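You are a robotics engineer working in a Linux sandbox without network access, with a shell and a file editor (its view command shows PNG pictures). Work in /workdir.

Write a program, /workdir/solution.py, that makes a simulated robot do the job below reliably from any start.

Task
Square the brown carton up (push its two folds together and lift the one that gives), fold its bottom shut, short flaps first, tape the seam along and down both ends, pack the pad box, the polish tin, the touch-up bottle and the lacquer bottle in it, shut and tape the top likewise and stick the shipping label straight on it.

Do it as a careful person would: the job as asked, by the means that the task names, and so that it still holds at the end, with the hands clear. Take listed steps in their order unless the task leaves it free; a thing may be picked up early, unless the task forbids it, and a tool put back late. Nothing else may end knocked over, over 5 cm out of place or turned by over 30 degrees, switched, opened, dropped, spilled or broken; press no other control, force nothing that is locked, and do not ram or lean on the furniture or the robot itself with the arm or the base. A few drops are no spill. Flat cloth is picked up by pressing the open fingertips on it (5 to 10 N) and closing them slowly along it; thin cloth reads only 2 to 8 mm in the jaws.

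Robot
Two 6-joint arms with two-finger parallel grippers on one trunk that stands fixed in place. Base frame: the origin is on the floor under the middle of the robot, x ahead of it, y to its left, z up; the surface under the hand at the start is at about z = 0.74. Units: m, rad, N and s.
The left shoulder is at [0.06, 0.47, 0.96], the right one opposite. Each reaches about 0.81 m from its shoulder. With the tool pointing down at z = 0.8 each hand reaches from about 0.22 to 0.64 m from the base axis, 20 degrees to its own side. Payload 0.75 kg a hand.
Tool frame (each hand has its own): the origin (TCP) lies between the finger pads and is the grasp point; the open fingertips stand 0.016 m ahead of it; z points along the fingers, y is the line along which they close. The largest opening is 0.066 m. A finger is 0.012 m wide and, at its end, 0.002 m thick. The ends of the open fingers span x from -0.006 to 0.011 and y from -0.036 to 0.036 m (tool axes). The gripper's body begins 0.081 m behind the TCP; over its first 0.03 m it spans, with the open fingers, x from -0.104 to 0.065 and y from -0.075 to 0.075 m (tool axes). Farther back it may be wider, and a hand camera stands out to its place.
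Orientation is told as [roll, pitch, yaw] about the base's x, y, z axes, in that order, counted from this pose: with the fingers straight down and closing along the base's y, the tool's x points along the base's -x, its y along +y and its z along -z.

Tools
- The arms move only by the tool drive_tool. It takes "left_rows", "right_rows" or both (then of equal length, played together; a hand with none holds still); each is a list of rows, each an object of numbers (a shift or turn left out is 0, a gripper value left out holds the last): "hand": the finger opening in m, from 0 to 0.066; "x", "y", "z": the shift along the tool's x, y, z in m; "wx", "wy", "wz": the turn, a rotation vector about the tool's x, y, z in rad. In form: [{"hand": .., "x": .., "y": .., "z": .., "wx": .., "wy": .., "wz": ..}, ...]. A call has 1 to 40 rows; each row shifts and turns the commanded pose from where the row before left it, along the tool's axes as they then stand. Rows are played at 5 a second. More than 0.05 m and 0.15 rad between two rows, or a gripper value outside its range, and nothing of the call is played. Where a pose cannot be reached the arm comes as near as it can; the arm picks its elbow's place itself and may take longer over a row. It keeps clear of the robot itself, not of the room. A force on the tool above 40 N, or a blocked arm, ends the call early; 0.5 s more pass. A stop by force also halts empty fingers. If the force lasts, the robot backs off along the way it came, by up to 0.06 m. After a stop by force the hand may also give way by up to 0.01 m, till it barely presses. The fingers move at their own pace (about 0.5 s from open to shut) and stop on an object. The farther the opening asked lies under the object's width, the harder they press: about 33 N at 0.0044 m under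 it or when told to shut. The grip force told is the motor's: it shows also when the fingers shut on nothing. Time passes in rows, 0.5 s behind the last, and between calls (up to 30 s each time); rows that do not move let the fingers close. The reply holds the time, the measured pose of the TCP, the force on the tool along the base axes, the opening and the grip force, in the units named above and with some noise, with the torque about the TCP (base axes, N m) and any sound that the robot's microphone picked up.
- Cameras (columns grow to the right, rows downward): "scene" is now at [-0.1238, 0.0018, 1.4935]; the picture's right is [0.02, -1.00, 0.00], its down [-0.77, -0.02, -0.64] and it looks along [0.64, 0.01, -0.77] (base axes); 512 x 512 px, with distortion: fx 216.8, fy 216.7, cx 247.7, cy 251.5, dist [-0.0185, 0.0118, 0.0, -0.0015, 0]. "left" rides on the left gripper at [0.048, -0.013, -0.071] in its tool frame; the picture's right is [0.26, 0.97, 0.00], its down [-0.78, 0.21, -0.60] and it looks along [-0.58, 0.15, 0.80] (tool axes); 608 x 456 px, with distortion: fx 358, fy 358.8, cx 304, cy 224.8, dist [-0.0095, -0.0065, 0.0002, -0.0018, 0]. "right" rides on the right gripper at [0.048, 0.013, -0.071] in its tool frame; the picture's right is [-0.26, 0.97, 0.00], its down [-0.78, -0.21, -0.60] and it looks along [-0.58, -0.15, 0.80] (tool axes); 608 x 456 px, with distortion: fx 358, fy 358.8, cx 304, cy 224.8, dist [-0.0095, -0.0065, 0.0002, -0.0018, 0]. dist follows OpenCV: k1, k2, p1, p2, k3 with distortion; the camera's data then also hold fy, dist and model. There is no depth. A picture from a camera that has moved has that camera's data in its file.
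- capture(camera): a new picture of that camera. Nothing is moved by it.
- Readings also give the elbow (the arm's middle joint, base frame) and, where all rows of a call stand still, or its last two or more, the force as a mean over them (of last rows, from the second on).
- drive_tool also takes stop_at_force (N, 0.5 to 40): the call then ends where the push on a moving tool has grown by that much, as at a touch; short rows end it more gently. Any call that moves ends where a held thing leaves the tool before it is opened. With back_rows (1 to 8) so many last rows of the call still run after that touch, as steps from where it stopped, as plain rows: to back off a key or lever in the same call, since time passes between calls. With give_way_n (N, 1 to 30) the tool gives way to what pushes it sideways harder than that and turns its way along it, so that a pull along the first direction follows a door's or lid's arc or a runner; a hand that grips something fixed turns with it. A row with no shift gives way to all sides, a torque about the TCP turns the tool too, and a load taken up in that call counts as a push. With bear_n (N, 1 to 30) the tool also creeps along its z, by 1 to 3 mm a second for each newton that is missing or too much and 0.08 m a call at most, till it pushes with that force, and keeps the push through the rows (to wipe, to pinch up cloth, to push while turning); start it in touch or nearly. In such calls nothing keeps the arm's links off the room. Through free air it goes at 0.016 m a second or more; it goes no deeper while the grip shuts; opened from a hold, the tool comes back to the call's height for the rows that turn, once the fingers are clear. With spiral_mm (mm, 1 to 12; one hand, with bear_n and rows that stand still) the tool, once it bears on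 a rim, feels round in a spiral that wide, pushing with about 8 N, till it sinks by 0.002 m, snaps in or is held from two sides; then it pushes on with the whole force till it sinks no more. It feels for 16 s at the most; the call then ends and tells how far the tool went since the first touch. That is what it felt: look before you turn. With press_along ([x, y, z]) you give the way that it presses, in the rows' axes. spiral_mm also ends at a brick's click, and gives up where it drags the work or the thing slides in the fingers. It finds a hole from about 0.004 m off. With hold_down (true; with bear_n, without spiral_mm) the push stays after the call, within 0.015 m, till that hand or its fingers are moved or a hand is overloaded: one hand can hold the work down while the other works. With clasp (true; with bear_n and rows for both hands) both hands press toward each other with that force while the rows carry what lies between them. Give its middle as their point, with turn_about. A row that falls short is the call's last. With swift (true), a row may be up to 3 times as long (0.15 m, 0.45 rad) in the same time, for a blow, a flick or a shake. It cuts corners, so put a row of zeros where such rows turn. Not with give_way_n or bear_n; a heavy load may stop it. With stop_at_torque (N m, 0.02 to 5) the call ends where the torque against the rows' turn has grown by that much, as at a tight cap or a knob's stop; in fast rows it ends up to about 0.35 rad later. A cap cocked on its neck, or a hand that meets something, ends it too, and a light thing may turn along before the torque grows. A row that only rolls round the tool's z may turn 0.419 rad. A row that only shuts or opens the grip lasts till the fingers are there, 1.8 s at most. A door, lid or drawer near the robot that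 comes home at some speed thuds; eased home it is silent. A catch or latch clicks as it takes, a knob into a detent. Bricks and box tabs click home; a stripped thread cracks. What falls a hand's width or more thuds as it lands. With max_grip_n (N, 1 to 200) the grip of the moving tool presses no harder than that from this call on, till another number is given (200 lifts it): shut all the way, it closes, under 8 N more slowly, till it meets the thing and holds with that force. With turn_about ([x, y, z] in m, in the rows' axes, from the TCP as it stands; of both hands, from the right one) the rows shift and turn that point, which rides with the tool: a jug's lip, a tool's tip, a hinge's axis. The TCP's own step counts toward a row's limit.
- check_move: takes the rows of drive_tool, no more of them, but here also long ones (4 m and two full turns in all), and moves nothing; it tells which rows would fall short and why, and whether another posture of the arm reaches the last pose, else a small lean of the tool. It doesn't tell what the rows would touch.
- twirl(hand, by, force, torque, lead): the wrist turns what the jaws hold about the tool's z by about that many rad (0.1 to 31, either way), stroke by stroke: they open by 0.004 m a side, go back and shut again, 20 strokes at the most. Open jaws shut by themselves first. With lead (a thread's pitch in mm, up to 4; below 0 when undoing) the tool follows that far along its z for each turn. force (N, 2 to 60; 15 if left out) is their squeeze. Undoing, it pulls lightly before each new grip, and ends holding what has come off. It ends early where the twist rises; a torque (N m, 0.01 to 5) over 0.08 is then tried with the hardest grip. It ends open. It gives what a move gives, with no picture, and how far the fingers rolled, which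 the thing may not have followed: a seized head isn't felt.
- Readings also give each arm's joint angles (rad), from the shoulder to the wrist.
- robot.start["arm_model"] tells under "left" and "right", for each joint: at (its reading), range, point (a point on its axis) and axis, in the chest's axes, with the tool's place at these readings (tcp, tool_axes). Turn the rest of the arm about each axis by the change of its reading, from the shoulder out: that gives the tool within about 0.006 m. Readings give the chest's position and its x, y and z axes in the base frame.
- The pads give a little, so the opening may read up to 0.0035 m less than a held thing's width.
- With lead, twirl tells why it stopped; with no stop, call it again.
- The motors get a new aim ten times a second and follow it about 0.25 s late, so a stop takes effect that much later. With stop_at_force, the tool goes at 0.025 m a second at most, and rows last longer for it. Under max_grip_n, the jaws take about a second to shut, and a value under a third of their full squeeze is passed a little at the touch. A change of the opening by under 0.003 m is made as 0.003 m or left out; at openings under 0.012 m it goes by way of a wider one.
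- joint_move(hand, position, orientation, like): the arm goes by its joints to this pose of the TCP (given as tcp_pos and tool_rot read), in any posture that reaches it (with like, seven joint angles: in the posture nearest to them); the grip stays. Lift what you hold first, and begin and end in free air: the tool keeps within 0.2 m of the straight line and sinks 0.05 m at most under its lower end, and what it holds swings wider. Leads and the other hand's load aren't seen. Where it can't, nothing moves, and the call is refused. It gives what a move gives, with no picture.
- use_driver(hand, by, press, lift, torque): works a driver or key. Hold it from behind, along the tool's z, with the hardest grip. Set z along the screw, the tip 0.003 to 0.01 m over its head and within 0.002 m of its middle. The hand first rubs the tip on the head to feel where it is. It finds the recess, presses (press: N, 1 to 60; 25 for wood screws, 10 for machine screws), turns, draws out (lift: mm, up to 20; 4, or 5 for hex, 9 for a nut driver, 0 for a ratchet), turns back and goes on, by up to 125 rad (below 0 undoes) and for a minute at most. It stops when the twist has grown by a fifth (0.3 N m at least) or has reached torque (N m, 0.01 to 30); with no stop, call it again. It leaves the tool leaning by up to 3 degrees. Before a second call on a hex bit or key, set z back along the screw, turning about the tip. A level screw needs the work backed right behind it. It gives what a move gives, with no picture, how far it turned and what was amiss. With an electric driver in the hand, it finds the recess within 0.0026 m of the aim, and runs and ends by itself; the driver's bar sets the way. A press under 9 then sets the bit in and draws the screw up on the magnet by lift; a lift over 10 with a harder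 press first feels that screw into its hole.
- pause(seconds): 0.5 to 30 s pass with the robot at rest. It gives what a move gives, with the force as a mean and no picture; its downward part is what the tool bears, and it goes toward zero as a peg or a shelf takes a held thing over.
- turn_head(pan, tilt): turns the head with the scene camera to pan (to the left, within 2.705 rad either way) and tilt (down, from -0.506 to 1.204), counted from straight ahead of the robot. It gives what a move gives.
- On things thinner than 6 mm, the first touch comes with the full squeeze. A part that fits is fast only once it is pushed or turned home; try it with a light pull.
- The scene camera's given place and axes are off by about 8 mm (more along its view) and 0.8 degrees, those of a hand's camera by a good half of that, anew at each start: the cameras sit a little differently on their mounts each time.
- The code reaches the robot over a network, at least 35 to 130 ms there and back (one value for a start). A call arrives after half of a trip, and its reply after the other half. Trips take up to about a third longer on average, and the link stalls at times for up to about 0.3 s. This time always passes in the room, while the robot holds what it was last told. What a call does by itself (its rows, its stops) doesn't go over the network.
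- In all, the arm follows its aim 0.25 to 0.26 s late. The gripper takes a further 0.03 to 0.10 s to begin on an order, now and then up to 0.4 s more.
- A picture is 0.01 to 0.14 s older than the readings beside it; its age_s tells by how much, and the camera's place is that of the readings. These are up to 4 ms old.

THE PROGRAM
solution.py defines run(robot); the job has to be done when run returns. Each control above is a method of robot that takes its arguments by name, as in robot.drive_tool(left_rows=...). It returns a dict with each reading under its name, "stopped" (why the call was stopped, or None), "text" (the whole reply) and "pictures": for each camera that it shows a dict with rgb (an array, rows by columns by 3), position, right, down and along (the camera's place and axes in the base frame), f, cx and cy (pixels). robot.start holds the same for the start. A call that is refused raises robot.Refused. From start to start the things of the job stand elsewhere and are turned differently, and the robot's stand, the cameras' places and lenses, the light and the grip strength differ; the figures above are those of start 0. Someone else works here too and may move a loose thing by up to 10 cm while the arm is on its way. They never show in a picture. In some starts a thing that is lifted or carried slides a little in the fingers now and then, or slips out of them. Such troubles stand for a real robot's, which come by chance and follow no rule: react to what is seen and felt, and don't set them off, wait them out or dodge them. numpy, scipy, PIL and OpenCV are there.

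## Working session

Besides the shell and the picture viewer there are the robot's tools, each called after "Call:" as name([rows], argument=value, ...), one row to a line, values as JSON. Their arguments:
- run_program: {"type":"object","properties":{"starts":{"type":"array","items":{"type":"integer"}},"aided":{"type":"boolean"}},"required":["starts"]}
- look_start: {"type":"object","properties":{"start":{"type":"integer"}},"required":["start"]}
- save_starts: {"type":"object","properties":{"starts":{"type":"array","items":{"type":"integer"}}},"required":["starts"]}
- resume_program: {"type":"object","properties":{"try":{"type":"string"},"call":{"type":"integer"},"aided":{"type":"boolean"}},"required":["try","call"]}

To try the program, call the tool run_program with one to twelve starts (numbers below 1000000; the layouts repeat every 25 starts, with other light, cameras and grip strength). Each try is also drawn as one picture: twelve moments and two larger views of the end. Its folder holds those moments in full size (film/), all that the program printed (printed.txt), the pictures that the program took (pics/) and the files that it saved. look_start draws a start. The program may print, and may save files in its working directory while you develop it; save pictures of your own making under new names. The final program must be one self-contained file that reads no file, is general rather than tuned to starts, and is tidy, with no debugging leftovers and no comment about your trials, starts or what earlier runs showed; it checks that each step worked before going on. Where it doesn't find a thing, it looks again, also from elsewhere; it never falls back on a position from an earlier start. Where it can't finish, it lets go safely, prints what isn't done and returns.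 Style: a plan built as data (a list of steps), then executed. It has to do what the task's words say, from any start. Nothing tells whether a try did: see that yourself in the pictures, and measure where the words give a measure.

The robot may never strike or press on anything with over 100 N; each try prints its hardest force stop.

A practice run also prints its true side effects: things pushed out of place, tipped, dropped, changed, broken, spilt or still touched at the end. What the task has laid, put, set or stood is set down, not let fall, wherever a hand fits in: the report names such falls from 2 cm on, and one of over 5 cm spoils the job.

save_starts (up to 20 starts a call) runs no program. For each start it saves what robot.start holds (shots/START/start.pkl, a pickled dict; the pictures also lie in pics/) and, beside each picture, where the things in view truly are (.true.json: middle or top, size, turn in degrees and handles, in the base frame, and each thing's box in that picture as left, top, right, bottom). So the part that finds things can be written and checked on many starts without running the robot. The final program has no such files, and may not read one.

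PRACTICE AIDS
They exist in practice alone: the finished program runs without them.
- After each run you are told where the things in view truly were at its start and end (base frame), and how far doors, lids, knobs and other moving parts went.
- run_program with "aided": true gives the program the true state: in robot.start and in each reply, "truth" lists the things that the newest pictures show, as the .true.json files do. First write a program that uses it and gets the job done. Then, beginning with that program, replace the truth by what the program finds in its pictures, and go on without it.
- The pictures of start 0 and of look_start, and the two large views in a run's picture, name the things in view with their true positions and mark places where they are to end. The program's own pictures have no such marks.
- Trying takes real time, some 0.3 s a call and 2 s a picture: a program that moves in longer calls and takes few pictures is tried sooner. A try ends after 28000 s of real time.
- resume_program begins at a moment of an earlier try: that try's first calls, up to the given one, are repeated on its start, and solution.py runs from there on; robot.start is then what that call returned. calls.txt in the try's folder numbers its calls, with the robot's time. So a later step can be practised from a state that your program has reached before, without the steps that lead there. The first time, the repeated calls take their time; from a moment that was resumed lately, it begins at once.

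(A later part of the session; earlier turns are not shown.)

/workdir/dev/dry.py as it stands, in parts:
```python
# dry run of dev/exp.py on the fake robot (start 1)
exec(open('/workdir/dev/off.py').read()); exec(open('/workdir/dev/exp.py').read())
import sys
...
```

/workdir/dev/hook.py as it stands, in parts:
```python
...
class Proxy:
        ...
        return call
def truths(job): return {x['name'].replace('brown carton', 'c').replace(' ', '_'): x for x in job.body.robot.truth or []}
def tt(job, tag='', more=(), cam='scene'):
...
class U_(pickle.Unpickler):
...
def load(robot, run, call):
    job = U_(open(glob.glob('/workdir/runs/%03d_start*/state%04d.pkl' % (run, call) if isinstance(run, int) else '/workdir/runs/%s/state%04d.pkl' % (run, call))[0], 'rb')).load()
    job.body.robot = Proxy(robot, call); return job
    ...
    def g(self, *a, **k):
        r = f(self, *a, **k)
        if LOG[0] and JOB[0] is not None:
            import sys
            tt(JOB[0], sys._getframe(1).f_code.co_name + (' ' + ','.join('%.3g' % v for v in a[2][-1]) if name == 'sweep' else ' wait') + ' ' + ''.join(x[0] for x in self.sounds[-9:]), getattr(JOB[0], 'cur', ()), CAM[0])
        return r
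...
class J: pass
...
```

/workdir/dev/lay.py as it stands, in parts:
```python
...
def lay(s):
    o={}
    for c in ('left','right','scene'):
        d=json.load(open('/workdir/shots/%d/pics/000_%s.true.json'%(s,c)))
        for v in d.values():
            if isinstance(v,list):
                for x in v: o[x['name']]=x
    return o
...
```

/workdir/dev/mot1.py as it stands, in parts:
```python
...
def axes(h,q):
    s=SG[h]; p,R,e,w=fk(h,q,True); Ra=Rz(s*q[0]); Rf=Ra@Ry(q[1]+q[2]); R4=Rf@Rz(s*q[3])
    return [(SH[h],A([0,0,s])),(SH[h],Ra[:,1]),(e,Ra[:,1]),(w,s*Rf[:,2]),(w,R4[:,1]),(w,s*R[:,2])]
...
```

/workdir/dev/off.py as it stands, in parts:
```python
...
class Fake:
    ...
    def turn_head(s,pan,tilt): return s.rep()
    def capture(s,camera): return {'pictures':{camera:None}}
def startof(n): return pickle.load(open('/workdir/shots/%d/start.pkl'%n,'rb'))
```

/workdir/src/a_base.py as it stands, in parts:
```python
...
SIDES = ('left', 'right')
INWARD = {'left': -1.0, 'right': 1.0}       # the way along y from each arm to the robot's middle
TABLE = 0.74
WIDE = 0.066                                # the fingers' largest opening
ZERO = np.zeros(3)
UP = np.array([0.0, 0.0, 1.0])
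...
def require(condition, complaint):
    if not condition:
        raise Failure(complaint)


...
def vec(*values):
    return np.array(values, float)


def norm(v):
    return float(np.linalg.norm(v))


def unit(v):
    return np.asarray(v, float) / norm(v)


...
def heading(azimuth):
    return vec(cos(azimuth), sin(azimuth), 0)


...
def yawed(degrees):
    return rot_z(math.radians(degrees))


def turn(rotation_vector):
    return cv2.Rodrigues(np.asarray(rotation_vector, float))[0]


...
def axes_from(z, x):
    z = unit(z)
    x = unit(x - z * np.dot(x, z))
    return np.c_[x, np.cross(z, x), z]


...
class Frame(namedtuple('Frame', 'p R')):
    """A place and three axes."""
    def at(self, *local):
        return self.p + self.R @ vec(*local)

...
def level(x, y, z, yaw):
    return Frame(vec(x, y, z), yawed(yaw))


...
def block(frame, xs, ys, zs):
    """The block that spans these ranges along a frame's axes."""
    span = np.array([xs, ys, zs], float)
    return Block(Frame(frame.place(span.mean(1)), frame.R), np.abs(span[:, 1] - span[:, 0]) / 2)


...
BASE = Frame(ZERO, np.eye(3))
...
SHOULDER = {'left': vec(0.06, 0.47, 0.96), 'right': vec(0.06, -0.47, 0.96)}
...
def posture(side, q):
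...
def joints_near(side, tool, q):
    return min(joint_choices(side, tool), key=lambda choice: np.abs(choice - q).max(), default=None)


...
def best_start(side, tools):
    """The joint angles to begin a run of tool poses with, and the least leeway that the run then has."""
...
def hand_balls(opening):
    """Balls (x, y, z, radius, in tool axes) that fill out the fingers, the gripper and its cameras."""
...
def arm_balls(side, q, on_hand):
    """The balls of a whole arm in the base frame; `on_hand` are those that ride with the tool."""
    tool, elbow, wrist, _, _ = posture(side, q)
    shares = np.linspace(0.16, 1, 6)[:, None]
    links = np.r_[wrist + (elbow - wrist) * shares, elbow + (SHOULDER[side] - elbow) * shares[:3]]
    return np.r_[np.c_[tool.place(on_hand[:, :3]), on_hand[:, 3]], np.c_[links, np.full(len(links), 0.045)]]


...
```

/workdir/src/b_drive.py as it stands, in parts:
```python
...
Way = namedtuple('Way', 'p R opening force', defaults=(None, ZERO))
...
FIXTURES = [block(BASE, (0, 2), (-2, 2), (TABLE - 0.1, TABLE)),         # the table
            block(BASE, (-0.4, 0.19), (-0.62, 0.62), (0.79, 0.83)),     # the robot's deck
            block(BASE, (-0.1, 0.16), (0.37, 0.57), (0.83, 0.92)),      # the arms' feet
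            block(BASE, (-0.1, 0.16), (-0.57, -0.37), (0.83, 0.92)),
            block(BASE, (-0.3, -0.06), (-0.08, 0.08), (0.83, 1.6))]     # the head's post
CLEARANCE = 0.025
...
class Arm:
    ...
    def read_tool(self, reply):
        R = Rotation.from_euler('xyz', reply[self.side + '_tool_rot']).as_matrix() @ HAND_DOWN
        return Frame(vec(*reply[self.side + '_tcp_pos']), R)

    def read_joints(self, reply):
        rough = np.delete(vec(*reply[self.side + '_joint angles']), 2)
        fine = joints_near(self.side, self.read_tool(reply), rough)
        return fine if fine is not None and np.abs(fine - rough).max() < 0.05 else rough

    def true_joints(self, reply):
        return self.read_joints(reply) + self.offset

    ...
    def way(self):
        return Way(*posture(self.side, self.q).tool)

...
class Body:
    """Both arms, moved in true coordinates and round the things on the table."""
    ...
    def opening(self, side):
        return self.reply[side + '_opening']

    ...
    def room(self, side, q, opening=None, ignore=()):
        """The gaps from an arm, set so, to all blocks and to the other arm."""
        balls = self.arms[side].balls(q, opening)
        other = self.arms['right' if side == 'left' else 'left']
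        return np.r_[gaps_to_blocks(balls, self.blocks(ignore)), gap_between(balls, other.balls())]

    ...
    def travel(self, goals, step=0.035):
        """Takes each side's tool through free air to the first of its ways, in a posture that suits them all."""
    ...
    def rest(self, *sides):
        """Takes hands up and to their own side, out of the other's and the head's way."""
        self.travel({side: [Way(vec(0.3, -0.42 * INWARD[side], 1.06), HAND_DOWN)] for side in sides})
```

View /tmp/m.png

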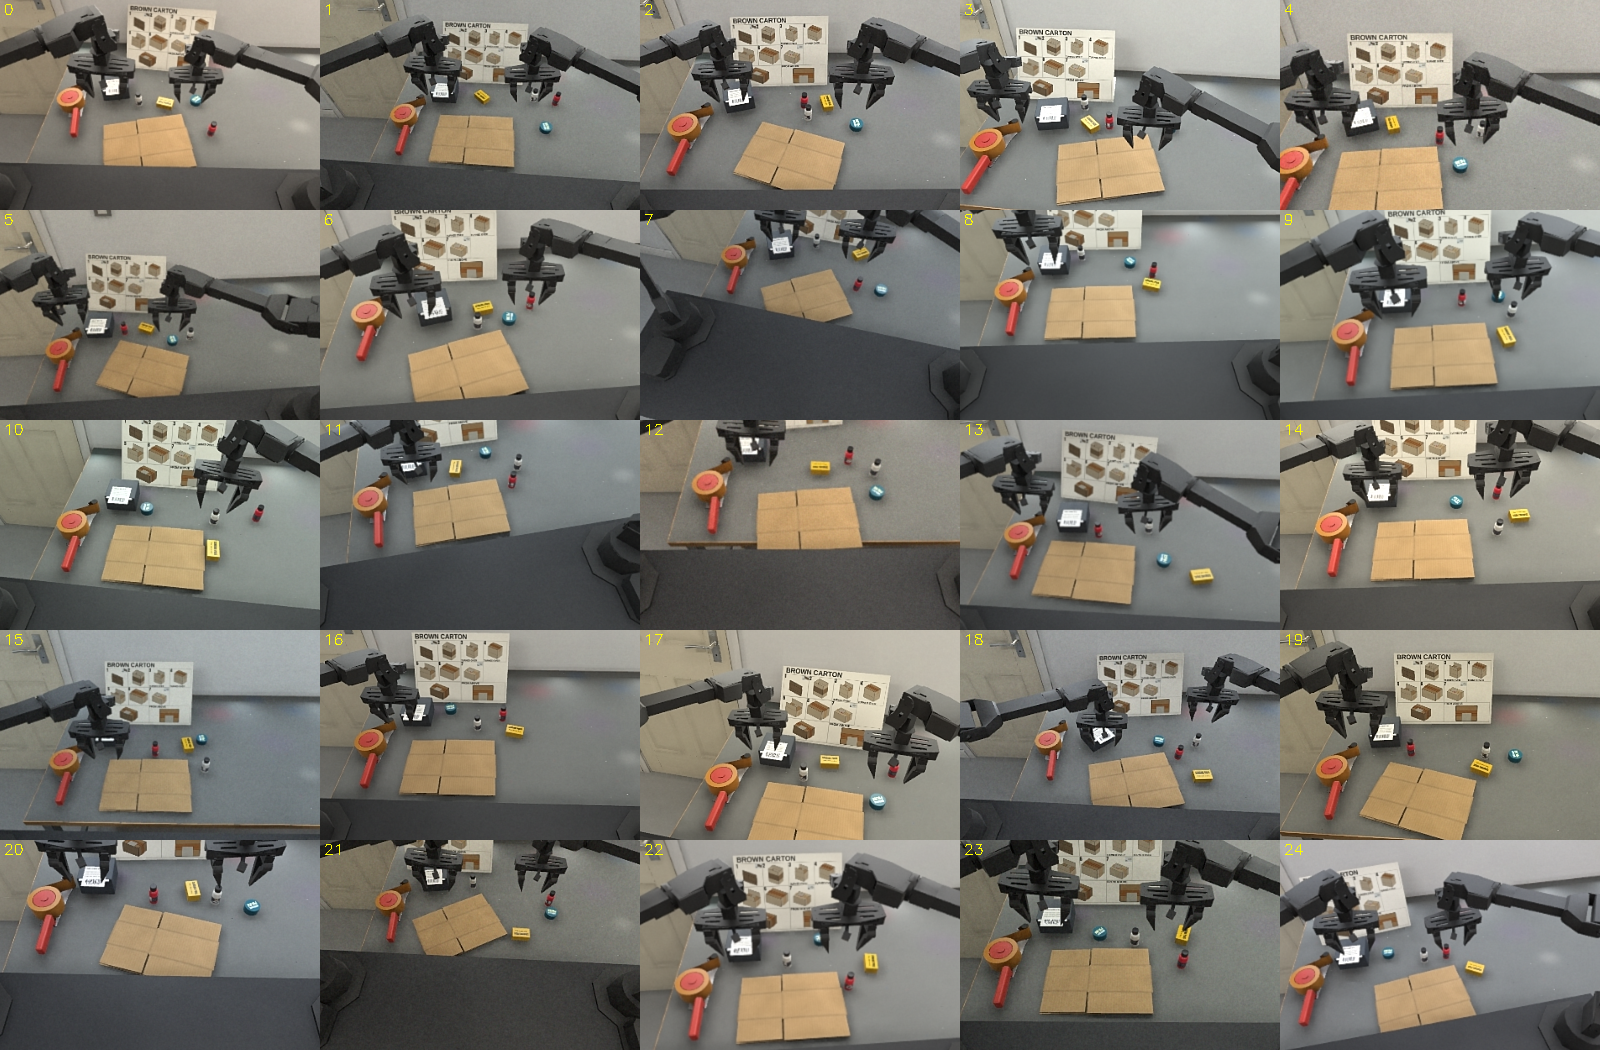

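```bash
cd /workdir && python - <<'E'
import pickle,numpy as np
d=pickle.load(open('/workdir/shots/3/start.pkl','rb')); p=d['pictures']['left']
print({k:v for k,v in p.items() if k!='rgb'}); print(d['left_tcp_pos'],d['left_tool_rot'],d['left_joint angles'])
E
cat > src/c_see.py <<'E'
# ---------------------------------------------------------------- pictures

def ramp(values, low, high):
    return np.clip((values - low) / (high - low), 0, 1)


def camera_frame(picture):
    u, _, v = np.linalg.svd(np.c_[picture['right'], picture['down'], picture['along']])
    return Frame(vec(*picture['position']), u @ v)


def nudged(frame, change):
    """A frame turned by the first three numbers and shifted by the last three, in its own axes."""
    return frame * Frame(change[3:], turn(change[:3]))


class View:
    """One picture, with the camera's true place and the parts of it that the robot hides."""

    def __init__(self, eyes, camera, picture):
        self.camera = camera
        self.focus, self.centre = vec(picture['f'], picture['fy']), vec(picture['cx'], picture['cy'])
        self.distortion = vec(*picture['dist'])
        self.given = camera_frame(picture)
        if camera in SIDES:
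            arm = eyes.body.arms[camera]
            self.mount = eyes.mounts[camera]
            self.q = joints_near(camera, self.given * self.mount.inverse, arm.read_joints(eyes.body.reply))
        self.frame = self.frame_with(eyes.errors[camera])
        self.read_colours(picture['rgb'])
        self.hidden = self.robot_mask(eyes.body)
        self.maps = {}

    def frame_with(self, errors):
        """The camera's place, given its mount's six errors and, on a hand, the six joints'."""
        if self.camera not in SIDES:
            return nudged(self.given, errors)
        return nudged(posture(self.camera, self.q + errors[6:]).tool * self.mount, errors[:6])

    def project(self, points, frame=None):
        local = (frame or self.frame).local(points)
        x, y = np.clip(local[:, :2] / np.maximum(local[:, 2:], 1e-3), -3, 3).T
        k1, k2, p1, p2, _ = self.distortion
        r = np.minimum(x * x + y * y, 2.5)
        gain = 1 + k1 * r + k2 * r * r
        return np.c_[x * gain + 2 * p1 * x * y + p2 * (r + 2 * x * x),
                     y * gain + 2 * p2 * x * y + p1 * (r + 2 * y * y)] * self.focus + self.centre

    def rays(self, pixels):
        """Unit vectors in the camera's axes."""
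        lens = np.c_[np.r_[np.diag(self.focus), [(0, 0)]], np.r_[self.centre, 1]]
        flat = cv2.undistortPoints(np.reshape(pixels, (-1, 1, 2)).astype(float), lens, self.distortion)[:, 0]
        rays = np.c_[flat, np.ones(len(flat))]
        return rays / np.linalg.norm(rays, axis=1, keepdims=True)

    def on_level(self, pixels, z):
        rays = self.rays(pixels) @ self.frame.R.T
        return self.frame.p + rays * (z - self.frame.p[2]) / np.minimum(rays[:, 2:], -1e-3)

    def read_colours(self, rgb):
        """Takes out the colour cast, going by the many grey things in view."""
        rgb = cv2.GaussianBlur(rgb.astype(np.float32), (0, 0), 0.6)
        some = rgb[::4, ::4].reshape(-1, 3)
        grey = some[(some.min(1) > 0.72 * some.max(1)) & (some.min(1) > 25) & (some.max(1) < 245)]
        rgb /= np.median(grey / grey.mean(1, keepdims=True), axis=0).astype(np.float32)
        self.hue, saturation, self.value = cv2.split(cv2.cvtColor(rgb, cv2.COLOR_RGB2HSV))
        self.saturation = saturation * self.value / (self.value + 10)
        self.size = self.hue.shape[::-1]

    def robot_mask(self, body):
        columns, rows = np.meshgrid(*(np.arange(1.5, count, 4) for count in self.size))
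        pixels = np.c_[columns.ravel(), rows.ravel()]
        deck = FIXTURES[1]
        hidden = (np.abs(deck.frame.local(self.on_level(pixels, DECK))) <= deck.half + 0.002)[:, :2].all(1)
        rays = self.rays(pixels)
        for side, arm in body.arms.items():
            on_hand = hand_balls(body.opening(side))
            balls = arm_balls(side, arm.true_joints(body.reply), on_hand)
            if side == self.camera:
                balls = np.delete(balls, slice(8, len(on_hand)), axis=0)
            middles = self.frame.local(balls[:, :3])
            touch = np.sqrt(np.maximum((middles ** 2).sum(1) - (1.1 * balls[:, 3]) ** 2, 1e-6))
            hidden |= (rays @ middles.T > touch).any(1)
        return cv2.resize(hidden.reshape(rows.shape).astype(np.uint8), self.size, interpolation=cv2.INTER_NEAREST) > 0


class Eyes:
    """The three cameras, and where to hold the hands so that theirs see a thing."""

    def __init__(self, body):
        self.body = body
        self.errors = {'scene': np.zeros(6), 'left': np.zeros(12), 'right': np.zeros(12)}
        self.mounts = {side: arm.read_tool(body.reply).inverse * camera_frame(body.reply['pictures'][side])
                       for side, arm in body.arms.items()}

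    def snap(self, camera):
        return View(self, camera, self.body.robot.capture(camera=camera)['pictures'][camera])

    def stance(self, side, target, direction, distance):
        """Joint angles from which the camera sees `target` past the fingertips, with a chance roll; or None."""
        body, mount = self.body, self.mounts[side]
        sight = Frame(mount.p, axes_from(mount.R[:, 2] + 0.4 * UP, mount.R[:, 0]))
        tool = Frame(target - unit(direction) * distance, axes_from(direction, body.random.normal(size=3))) * sight.inverse
        q, least = best_start(side, [tool])
        usable = least > 0.12 and abs(q[3]) < 1.7 and abs(q[4]) > 0.2 and body.room(side, q, WIDE).min() > 0.035
        return q if usable else None

    def go(self, stances):
        self.body.travel({side: [Way(*posture(side, q).tool, None if self.body.arms[side].load.balls.size else WIDE)]
                          for side, q in stances.items()})

    def near_stance(self, side, target, direction, distance):
        """A stance that looks about that way, and is not far to go to."""
        arm, found = self.body.arms[side], []
        for spread in np.linspace(0.01, 0.5, 1200):
            q = self.stance(side, target, unit(direction) + self.body.random.normal(0, spread, 3),
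                            distance * (1 + self.body.random.uniform(0, 1.5 * spread)))
            if q is not None:
                found.append((np.abs(q - arm.q).max() + abs(q[5]) + 8 * spread, q))
            if len(found) == 12:
                break
        require(found, f'the {side} camera cannot be brought to bear')
        return min(found, key=lambda option: option[0])[1]

    def peer(self, side, target, direction, distance):
        self.go({side: self.near_stance(side, target, direction, distance)})
        return self.snap(side)

    def circle(self, side, target, count):
        """Pictures of one place from postures that differ as much as they can."""
        random = self.body.random
        options = [q for _ in range(2500) if (q := self.stance(
            side, target, heading(random.uniform(0, 360)) * random.uniform(0, 1) - UP, random.uniform(0.26, 0.38)))
            is not None and q[4] > 0 and abs(q[5]) < 2.4]
        require(len(options) > count, f'the {side} camera cannot be brought to bear')
        options, chosen = np.array(options), [self.body.arms[side].q]
        for _ in range(count):
            apart = np.linalg.norm((options[:, None] - chosen) * (2, 2, 2, 1, 1.5, 0.6), axis=2).min(1)
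            chosen.append(options[apart.argmax()])
        views, q, chosen = [], chosen[0], chosen[1:]
        while chosen:
            q = chosen.pop(int(np.abs(np.array(chosen) - q).max(1).argmin()))
            self.go({side: q})
            views.append(self.snap(side))
        return views


LENGTH, WIDTH, HEIGHT, FLAP, CARD = 0.2, 0.14, 0.101, 0.07, 0.003
Good = namedtuple('Good', 'name length width height grip_height grip_width')
GOODS = (Good('pad box', 0.07, 0.042, 0.028, 0.019, 0.042),
         Good('polish tin', 0.052, 0.052, 0.026, 0.017, 0.052),
         Good('touch-up bottle', 0.03, 0.03, 0.074, 0.054, 0.03),
         Good('lacquer bottle', 0.03, 0.03, 0.074, 0.054, 0.03))
E
python - <<'E'
s=open('/workdir/src/a_base.py').read()
s=s.replace("TABLE = 0.74\n","TABLE, DECK = 0.74, 0.83                    # the heights of the table and of the robot's deck\n")
open('/workdir/src/a_base.py','w').write(s)
s=open('/workdir/src/b_drive.py').read()
s=s.replace("(0.79, 0.83)),     #","(0.79, DECK)),     #").replace("(0.83, 0.92)","(DECK, 0.92)").replace("(0.83, 1.6)","(DECK, 1.6)")
open('/workdir/src/b_drive.py','w').write(s)
E
cat > dev/exp.py <<'E'
def run(robot):
    robot = Proxy(robot); job = J(); b = job.body = Body(robot); e = job.eyes = Eyes(b)
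    b.things['low'] = [block(BASE, (0.1, 1), (-1, 1), (TABLE, 0.82))]
    robot.turn_head(pan=0, tilt=0.9); b.rest(*SIDES); robot.tag = 'first'; e.snap('scene'); t = truths(job); t0 = time.process_time()
    c = t['c']; mid = level(*c['centre'], c['yaw']).at(.07, 0, 0)
    for side in SIDES:
        robot.tag = 'cal'; e.circle(side, mid, 12); b.rest(side)
    robot.tag = 'second'; e.snap('scene')
    for n in ['red tape gun', 'shipping label'] + [g.name for g in GOODS]:
        x = t.get(n.replace(' ', '_'))
        if not x: print('no', n); continue
        p = vec(*x['centre']); side = 'left' if p[1] > 0 else 'right'; robot.tag = n
        out = unit((p - SHOULDER[side]) * (1, 1, 0))
        for a in (-35, 35):
            try: e.peer(side, p, yawed(a) @ out * .7 - UP, .24)
            except Failure as f: print(n, f)
        b.rest(side)
    print('cpu', time.process_time() - t0)
E
cat > /tmp/dry2.py <<'E'
exec(open('/workdir/dev/off.py').read()); exec(open('/workdir/dev/exp.py').read())
import sys
for s in map(int,sys.argv[1:]):
    F=Fake(startof(s)); o=lay(s); Proxy=lambda r:r; truths=lambda job:{k.replace('brown carton','c').replace(' ','_'):v for k,v in o.items()}
    def snap(self,c):
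        if c in SIDES and '-q' not in sys.argv and s==1: print(c,np.round(self.body.arms[c].q,2),np.round(self.body.arms[c].way.p,2))
    Eyes.snap=snap
    run(F); print(s,F.t)
E
python /tmp/dry2.py 1 3 0
```

```text
{'position': array([0.3316, 0.3429, 1.0745]), 'right': array([-0.255 ,  0.9669,  0.0064]), 'down': array([0.7839, 0.2028, 0.5869]), 'along': array([ 0.5663,  0.1546, -0.8095]), 'f': 358.0, 'cx': 304.0, 'cy': 224.8, 'fy': 358.8, 'dist': array([-0.0095, -0.0065,  0.0002, -0.0018,  0.    ]), 'model': 'radial', 'age_s': 0.028}
[0.3791, 0.3563, 1.0028] [0.003, 0.014, 0.0] [0.342, -0.038, 0.0, 1.81, 0.002, 1.386, 0.34]
left [ 0.19  0.17  2.32  1.27  1.15 -0.32] [0.32 0.24 0.91]
left [ 0.92 -0.18  2.46  0.95  0.25  0.52] [0.25 0.16 0.92]
left [ 1.39  0.41  1.39 -0.38  1.23  2.25] [ 0.22 -0.    0.96]
left [ 1.23  0.77  0.61 -0.1   1.88  1.44] [ 0.25 -0.02  0.99]
left [0.3  1.07 0.54 0.95 1.81 2.03] [0.53 0.16 0.93]
left [0.39 0.45 1.65 0.86 1.02 2.3 ] [0.45 0.17 0.9 ]
left [ 0.96 -0.38  2.58 -1.39  0.22 -1.25] [0.29 0.22 0.96]
left [ 1.65  0.11  2.32 -1.51  0.87 -1.98] [0.18 0.1  0.92]
left [ 1.5   0.39  1.47 -0.83  1.54 -1.32] [0.24 0.06 1.  ]
left [ 1.55  1.05  0.59 -1.01  2.   -1.62] [ 0.22 -0.03  0.95]
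left [ 0.54  0.62  1.18  0.26  1.47 -1.98] [0.46 0.17 0.91]
left [ 0.64 -0.05  2.02  0.14  0.71 -2.33] [0.38 0.21 0.97]
right [0.47 0.49 1.51 1.01 1.4  0.21] [ 0.39 -0.11  0.96]
right [ 0.92  0.98  0.47  0.17  1.78 -0.6 ] [ 0.38 -0.    0.92]
right [ 0.96  0.21  1.75  0.04  0.85 -0.86] [ 0.32 -0.09  0.94]
right [ 1.61  0.59  1.44 -1.14  1.24 -1.46] [0.21 0.05 0.95]
right [ 1.28  0.2   2.01 -1.46  0.32 -1.99] [ 0.26 -0.    0.94]
right [ 1.48  0.99  0.46 -0.81  1.59 -2.35] [0.26 0.11 0.97]
right [ 0.79  0.61  1.13  0.24  1.1  -2.38] [ 0.44 -0.03  0.94]
right [0.99 0.28 2.05 1.67 0.28 0.13] [ 0.29 -0.02  0.9 ]
right [ 1.33  0.87  0.62 -0.23  1.44  1.92] [0.25 0.11 0.94]
right [ 1.42  0.36  1.47 -0.29  1.04  1.34] [0.18 0.02 0.95]
right [1.06 0.06 1.89 0.23 0.38 2.34] [ 0.29 -0.02  1.01]
right [0.57 0.97 0.85 0.98 1.32 2.1 ] [ 0.47 -0.01  0.89]
left [-0.58  0.13  2.42  1.09  1.2  -0.05] [0.35 0.46 0.89]
left [ 0.89  0.15  2.17 -0.71  1.27 -0.01] [0.33 0.34 0.9 ]
left [-0.01  0.56  1.38  0.87  1.38  0.15] [0.54 0.33 0.94]
left [ 0.69  0.59  1.13 -0.42  1.51 -0.  ] [0.5  0.21 0.95]
left [ 0.59  0.83  0.86 -0.01  1.2  -1.17] [0.57 0.13 0.89]
left [ 0.78  1.03  0.46 -0.15  1.52  0.41] [0.52 0.06 0.89]
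right [ 0.98  0.34  1.82 -0.57  1.23  0.01] [ 0.35 -0.22  0.89]
right [ 0.18  0.31  1.83  0.49  1.19 -0.68] [ 0.41 -0.32  0.89]
right [ 0.58  0.64  1.18 -0.45  1.44 -0.04] [ 0.52 -0.27  0.91]
right [-0.05  0.65  1.25  0.63  1.42 -0.2 ] [ 0.56 -0.38  0.91]
right [ 0.69  0.84  0.78 -0.38  1.59 -0.06] [ 0.53 -0.18  0.91]
right [ 0.12  0.84  0.89  0.67  1.54 -0.02] [ 0.58 -0.28  0.91]
cpu 2.057851796
1 157.40000000000003
cpu 1.9116189919999997
3 150.40000000000003
no red tape gun
cpu 2.5228086149999998
0 148.20000000000002
```

```bash
cd /workdir && wc -l src/*.py dev/*.py
```

```text
   272 src/a_base.py
   296 src/b_drive.py
   153 src/c_see.py
    97 src/d_flat.py
   119 src/e_box.py
   113 src/f_tape.py
    99 src/g_goods.py
    69 src/h_label.py
    20 dev/base0.py
   118 dev/box.py
    60 dev/cal.py
    28 dev/cal2.py
    14 dev/col.py
    12 dev/crop.py
    33 dev/dry.py
    18 dev/exp.py
    99 dev/hook.py
    46 dev/kin.py
    27 dev/lay.py
    14 dev/mont.py
    63 dev/mot0.py
   146 dev/mot1.py
    30 dev/off.py
     4 dev/sc.py
    13 dev/sq.py
    35 dev/vis0.py
  1998 total
```

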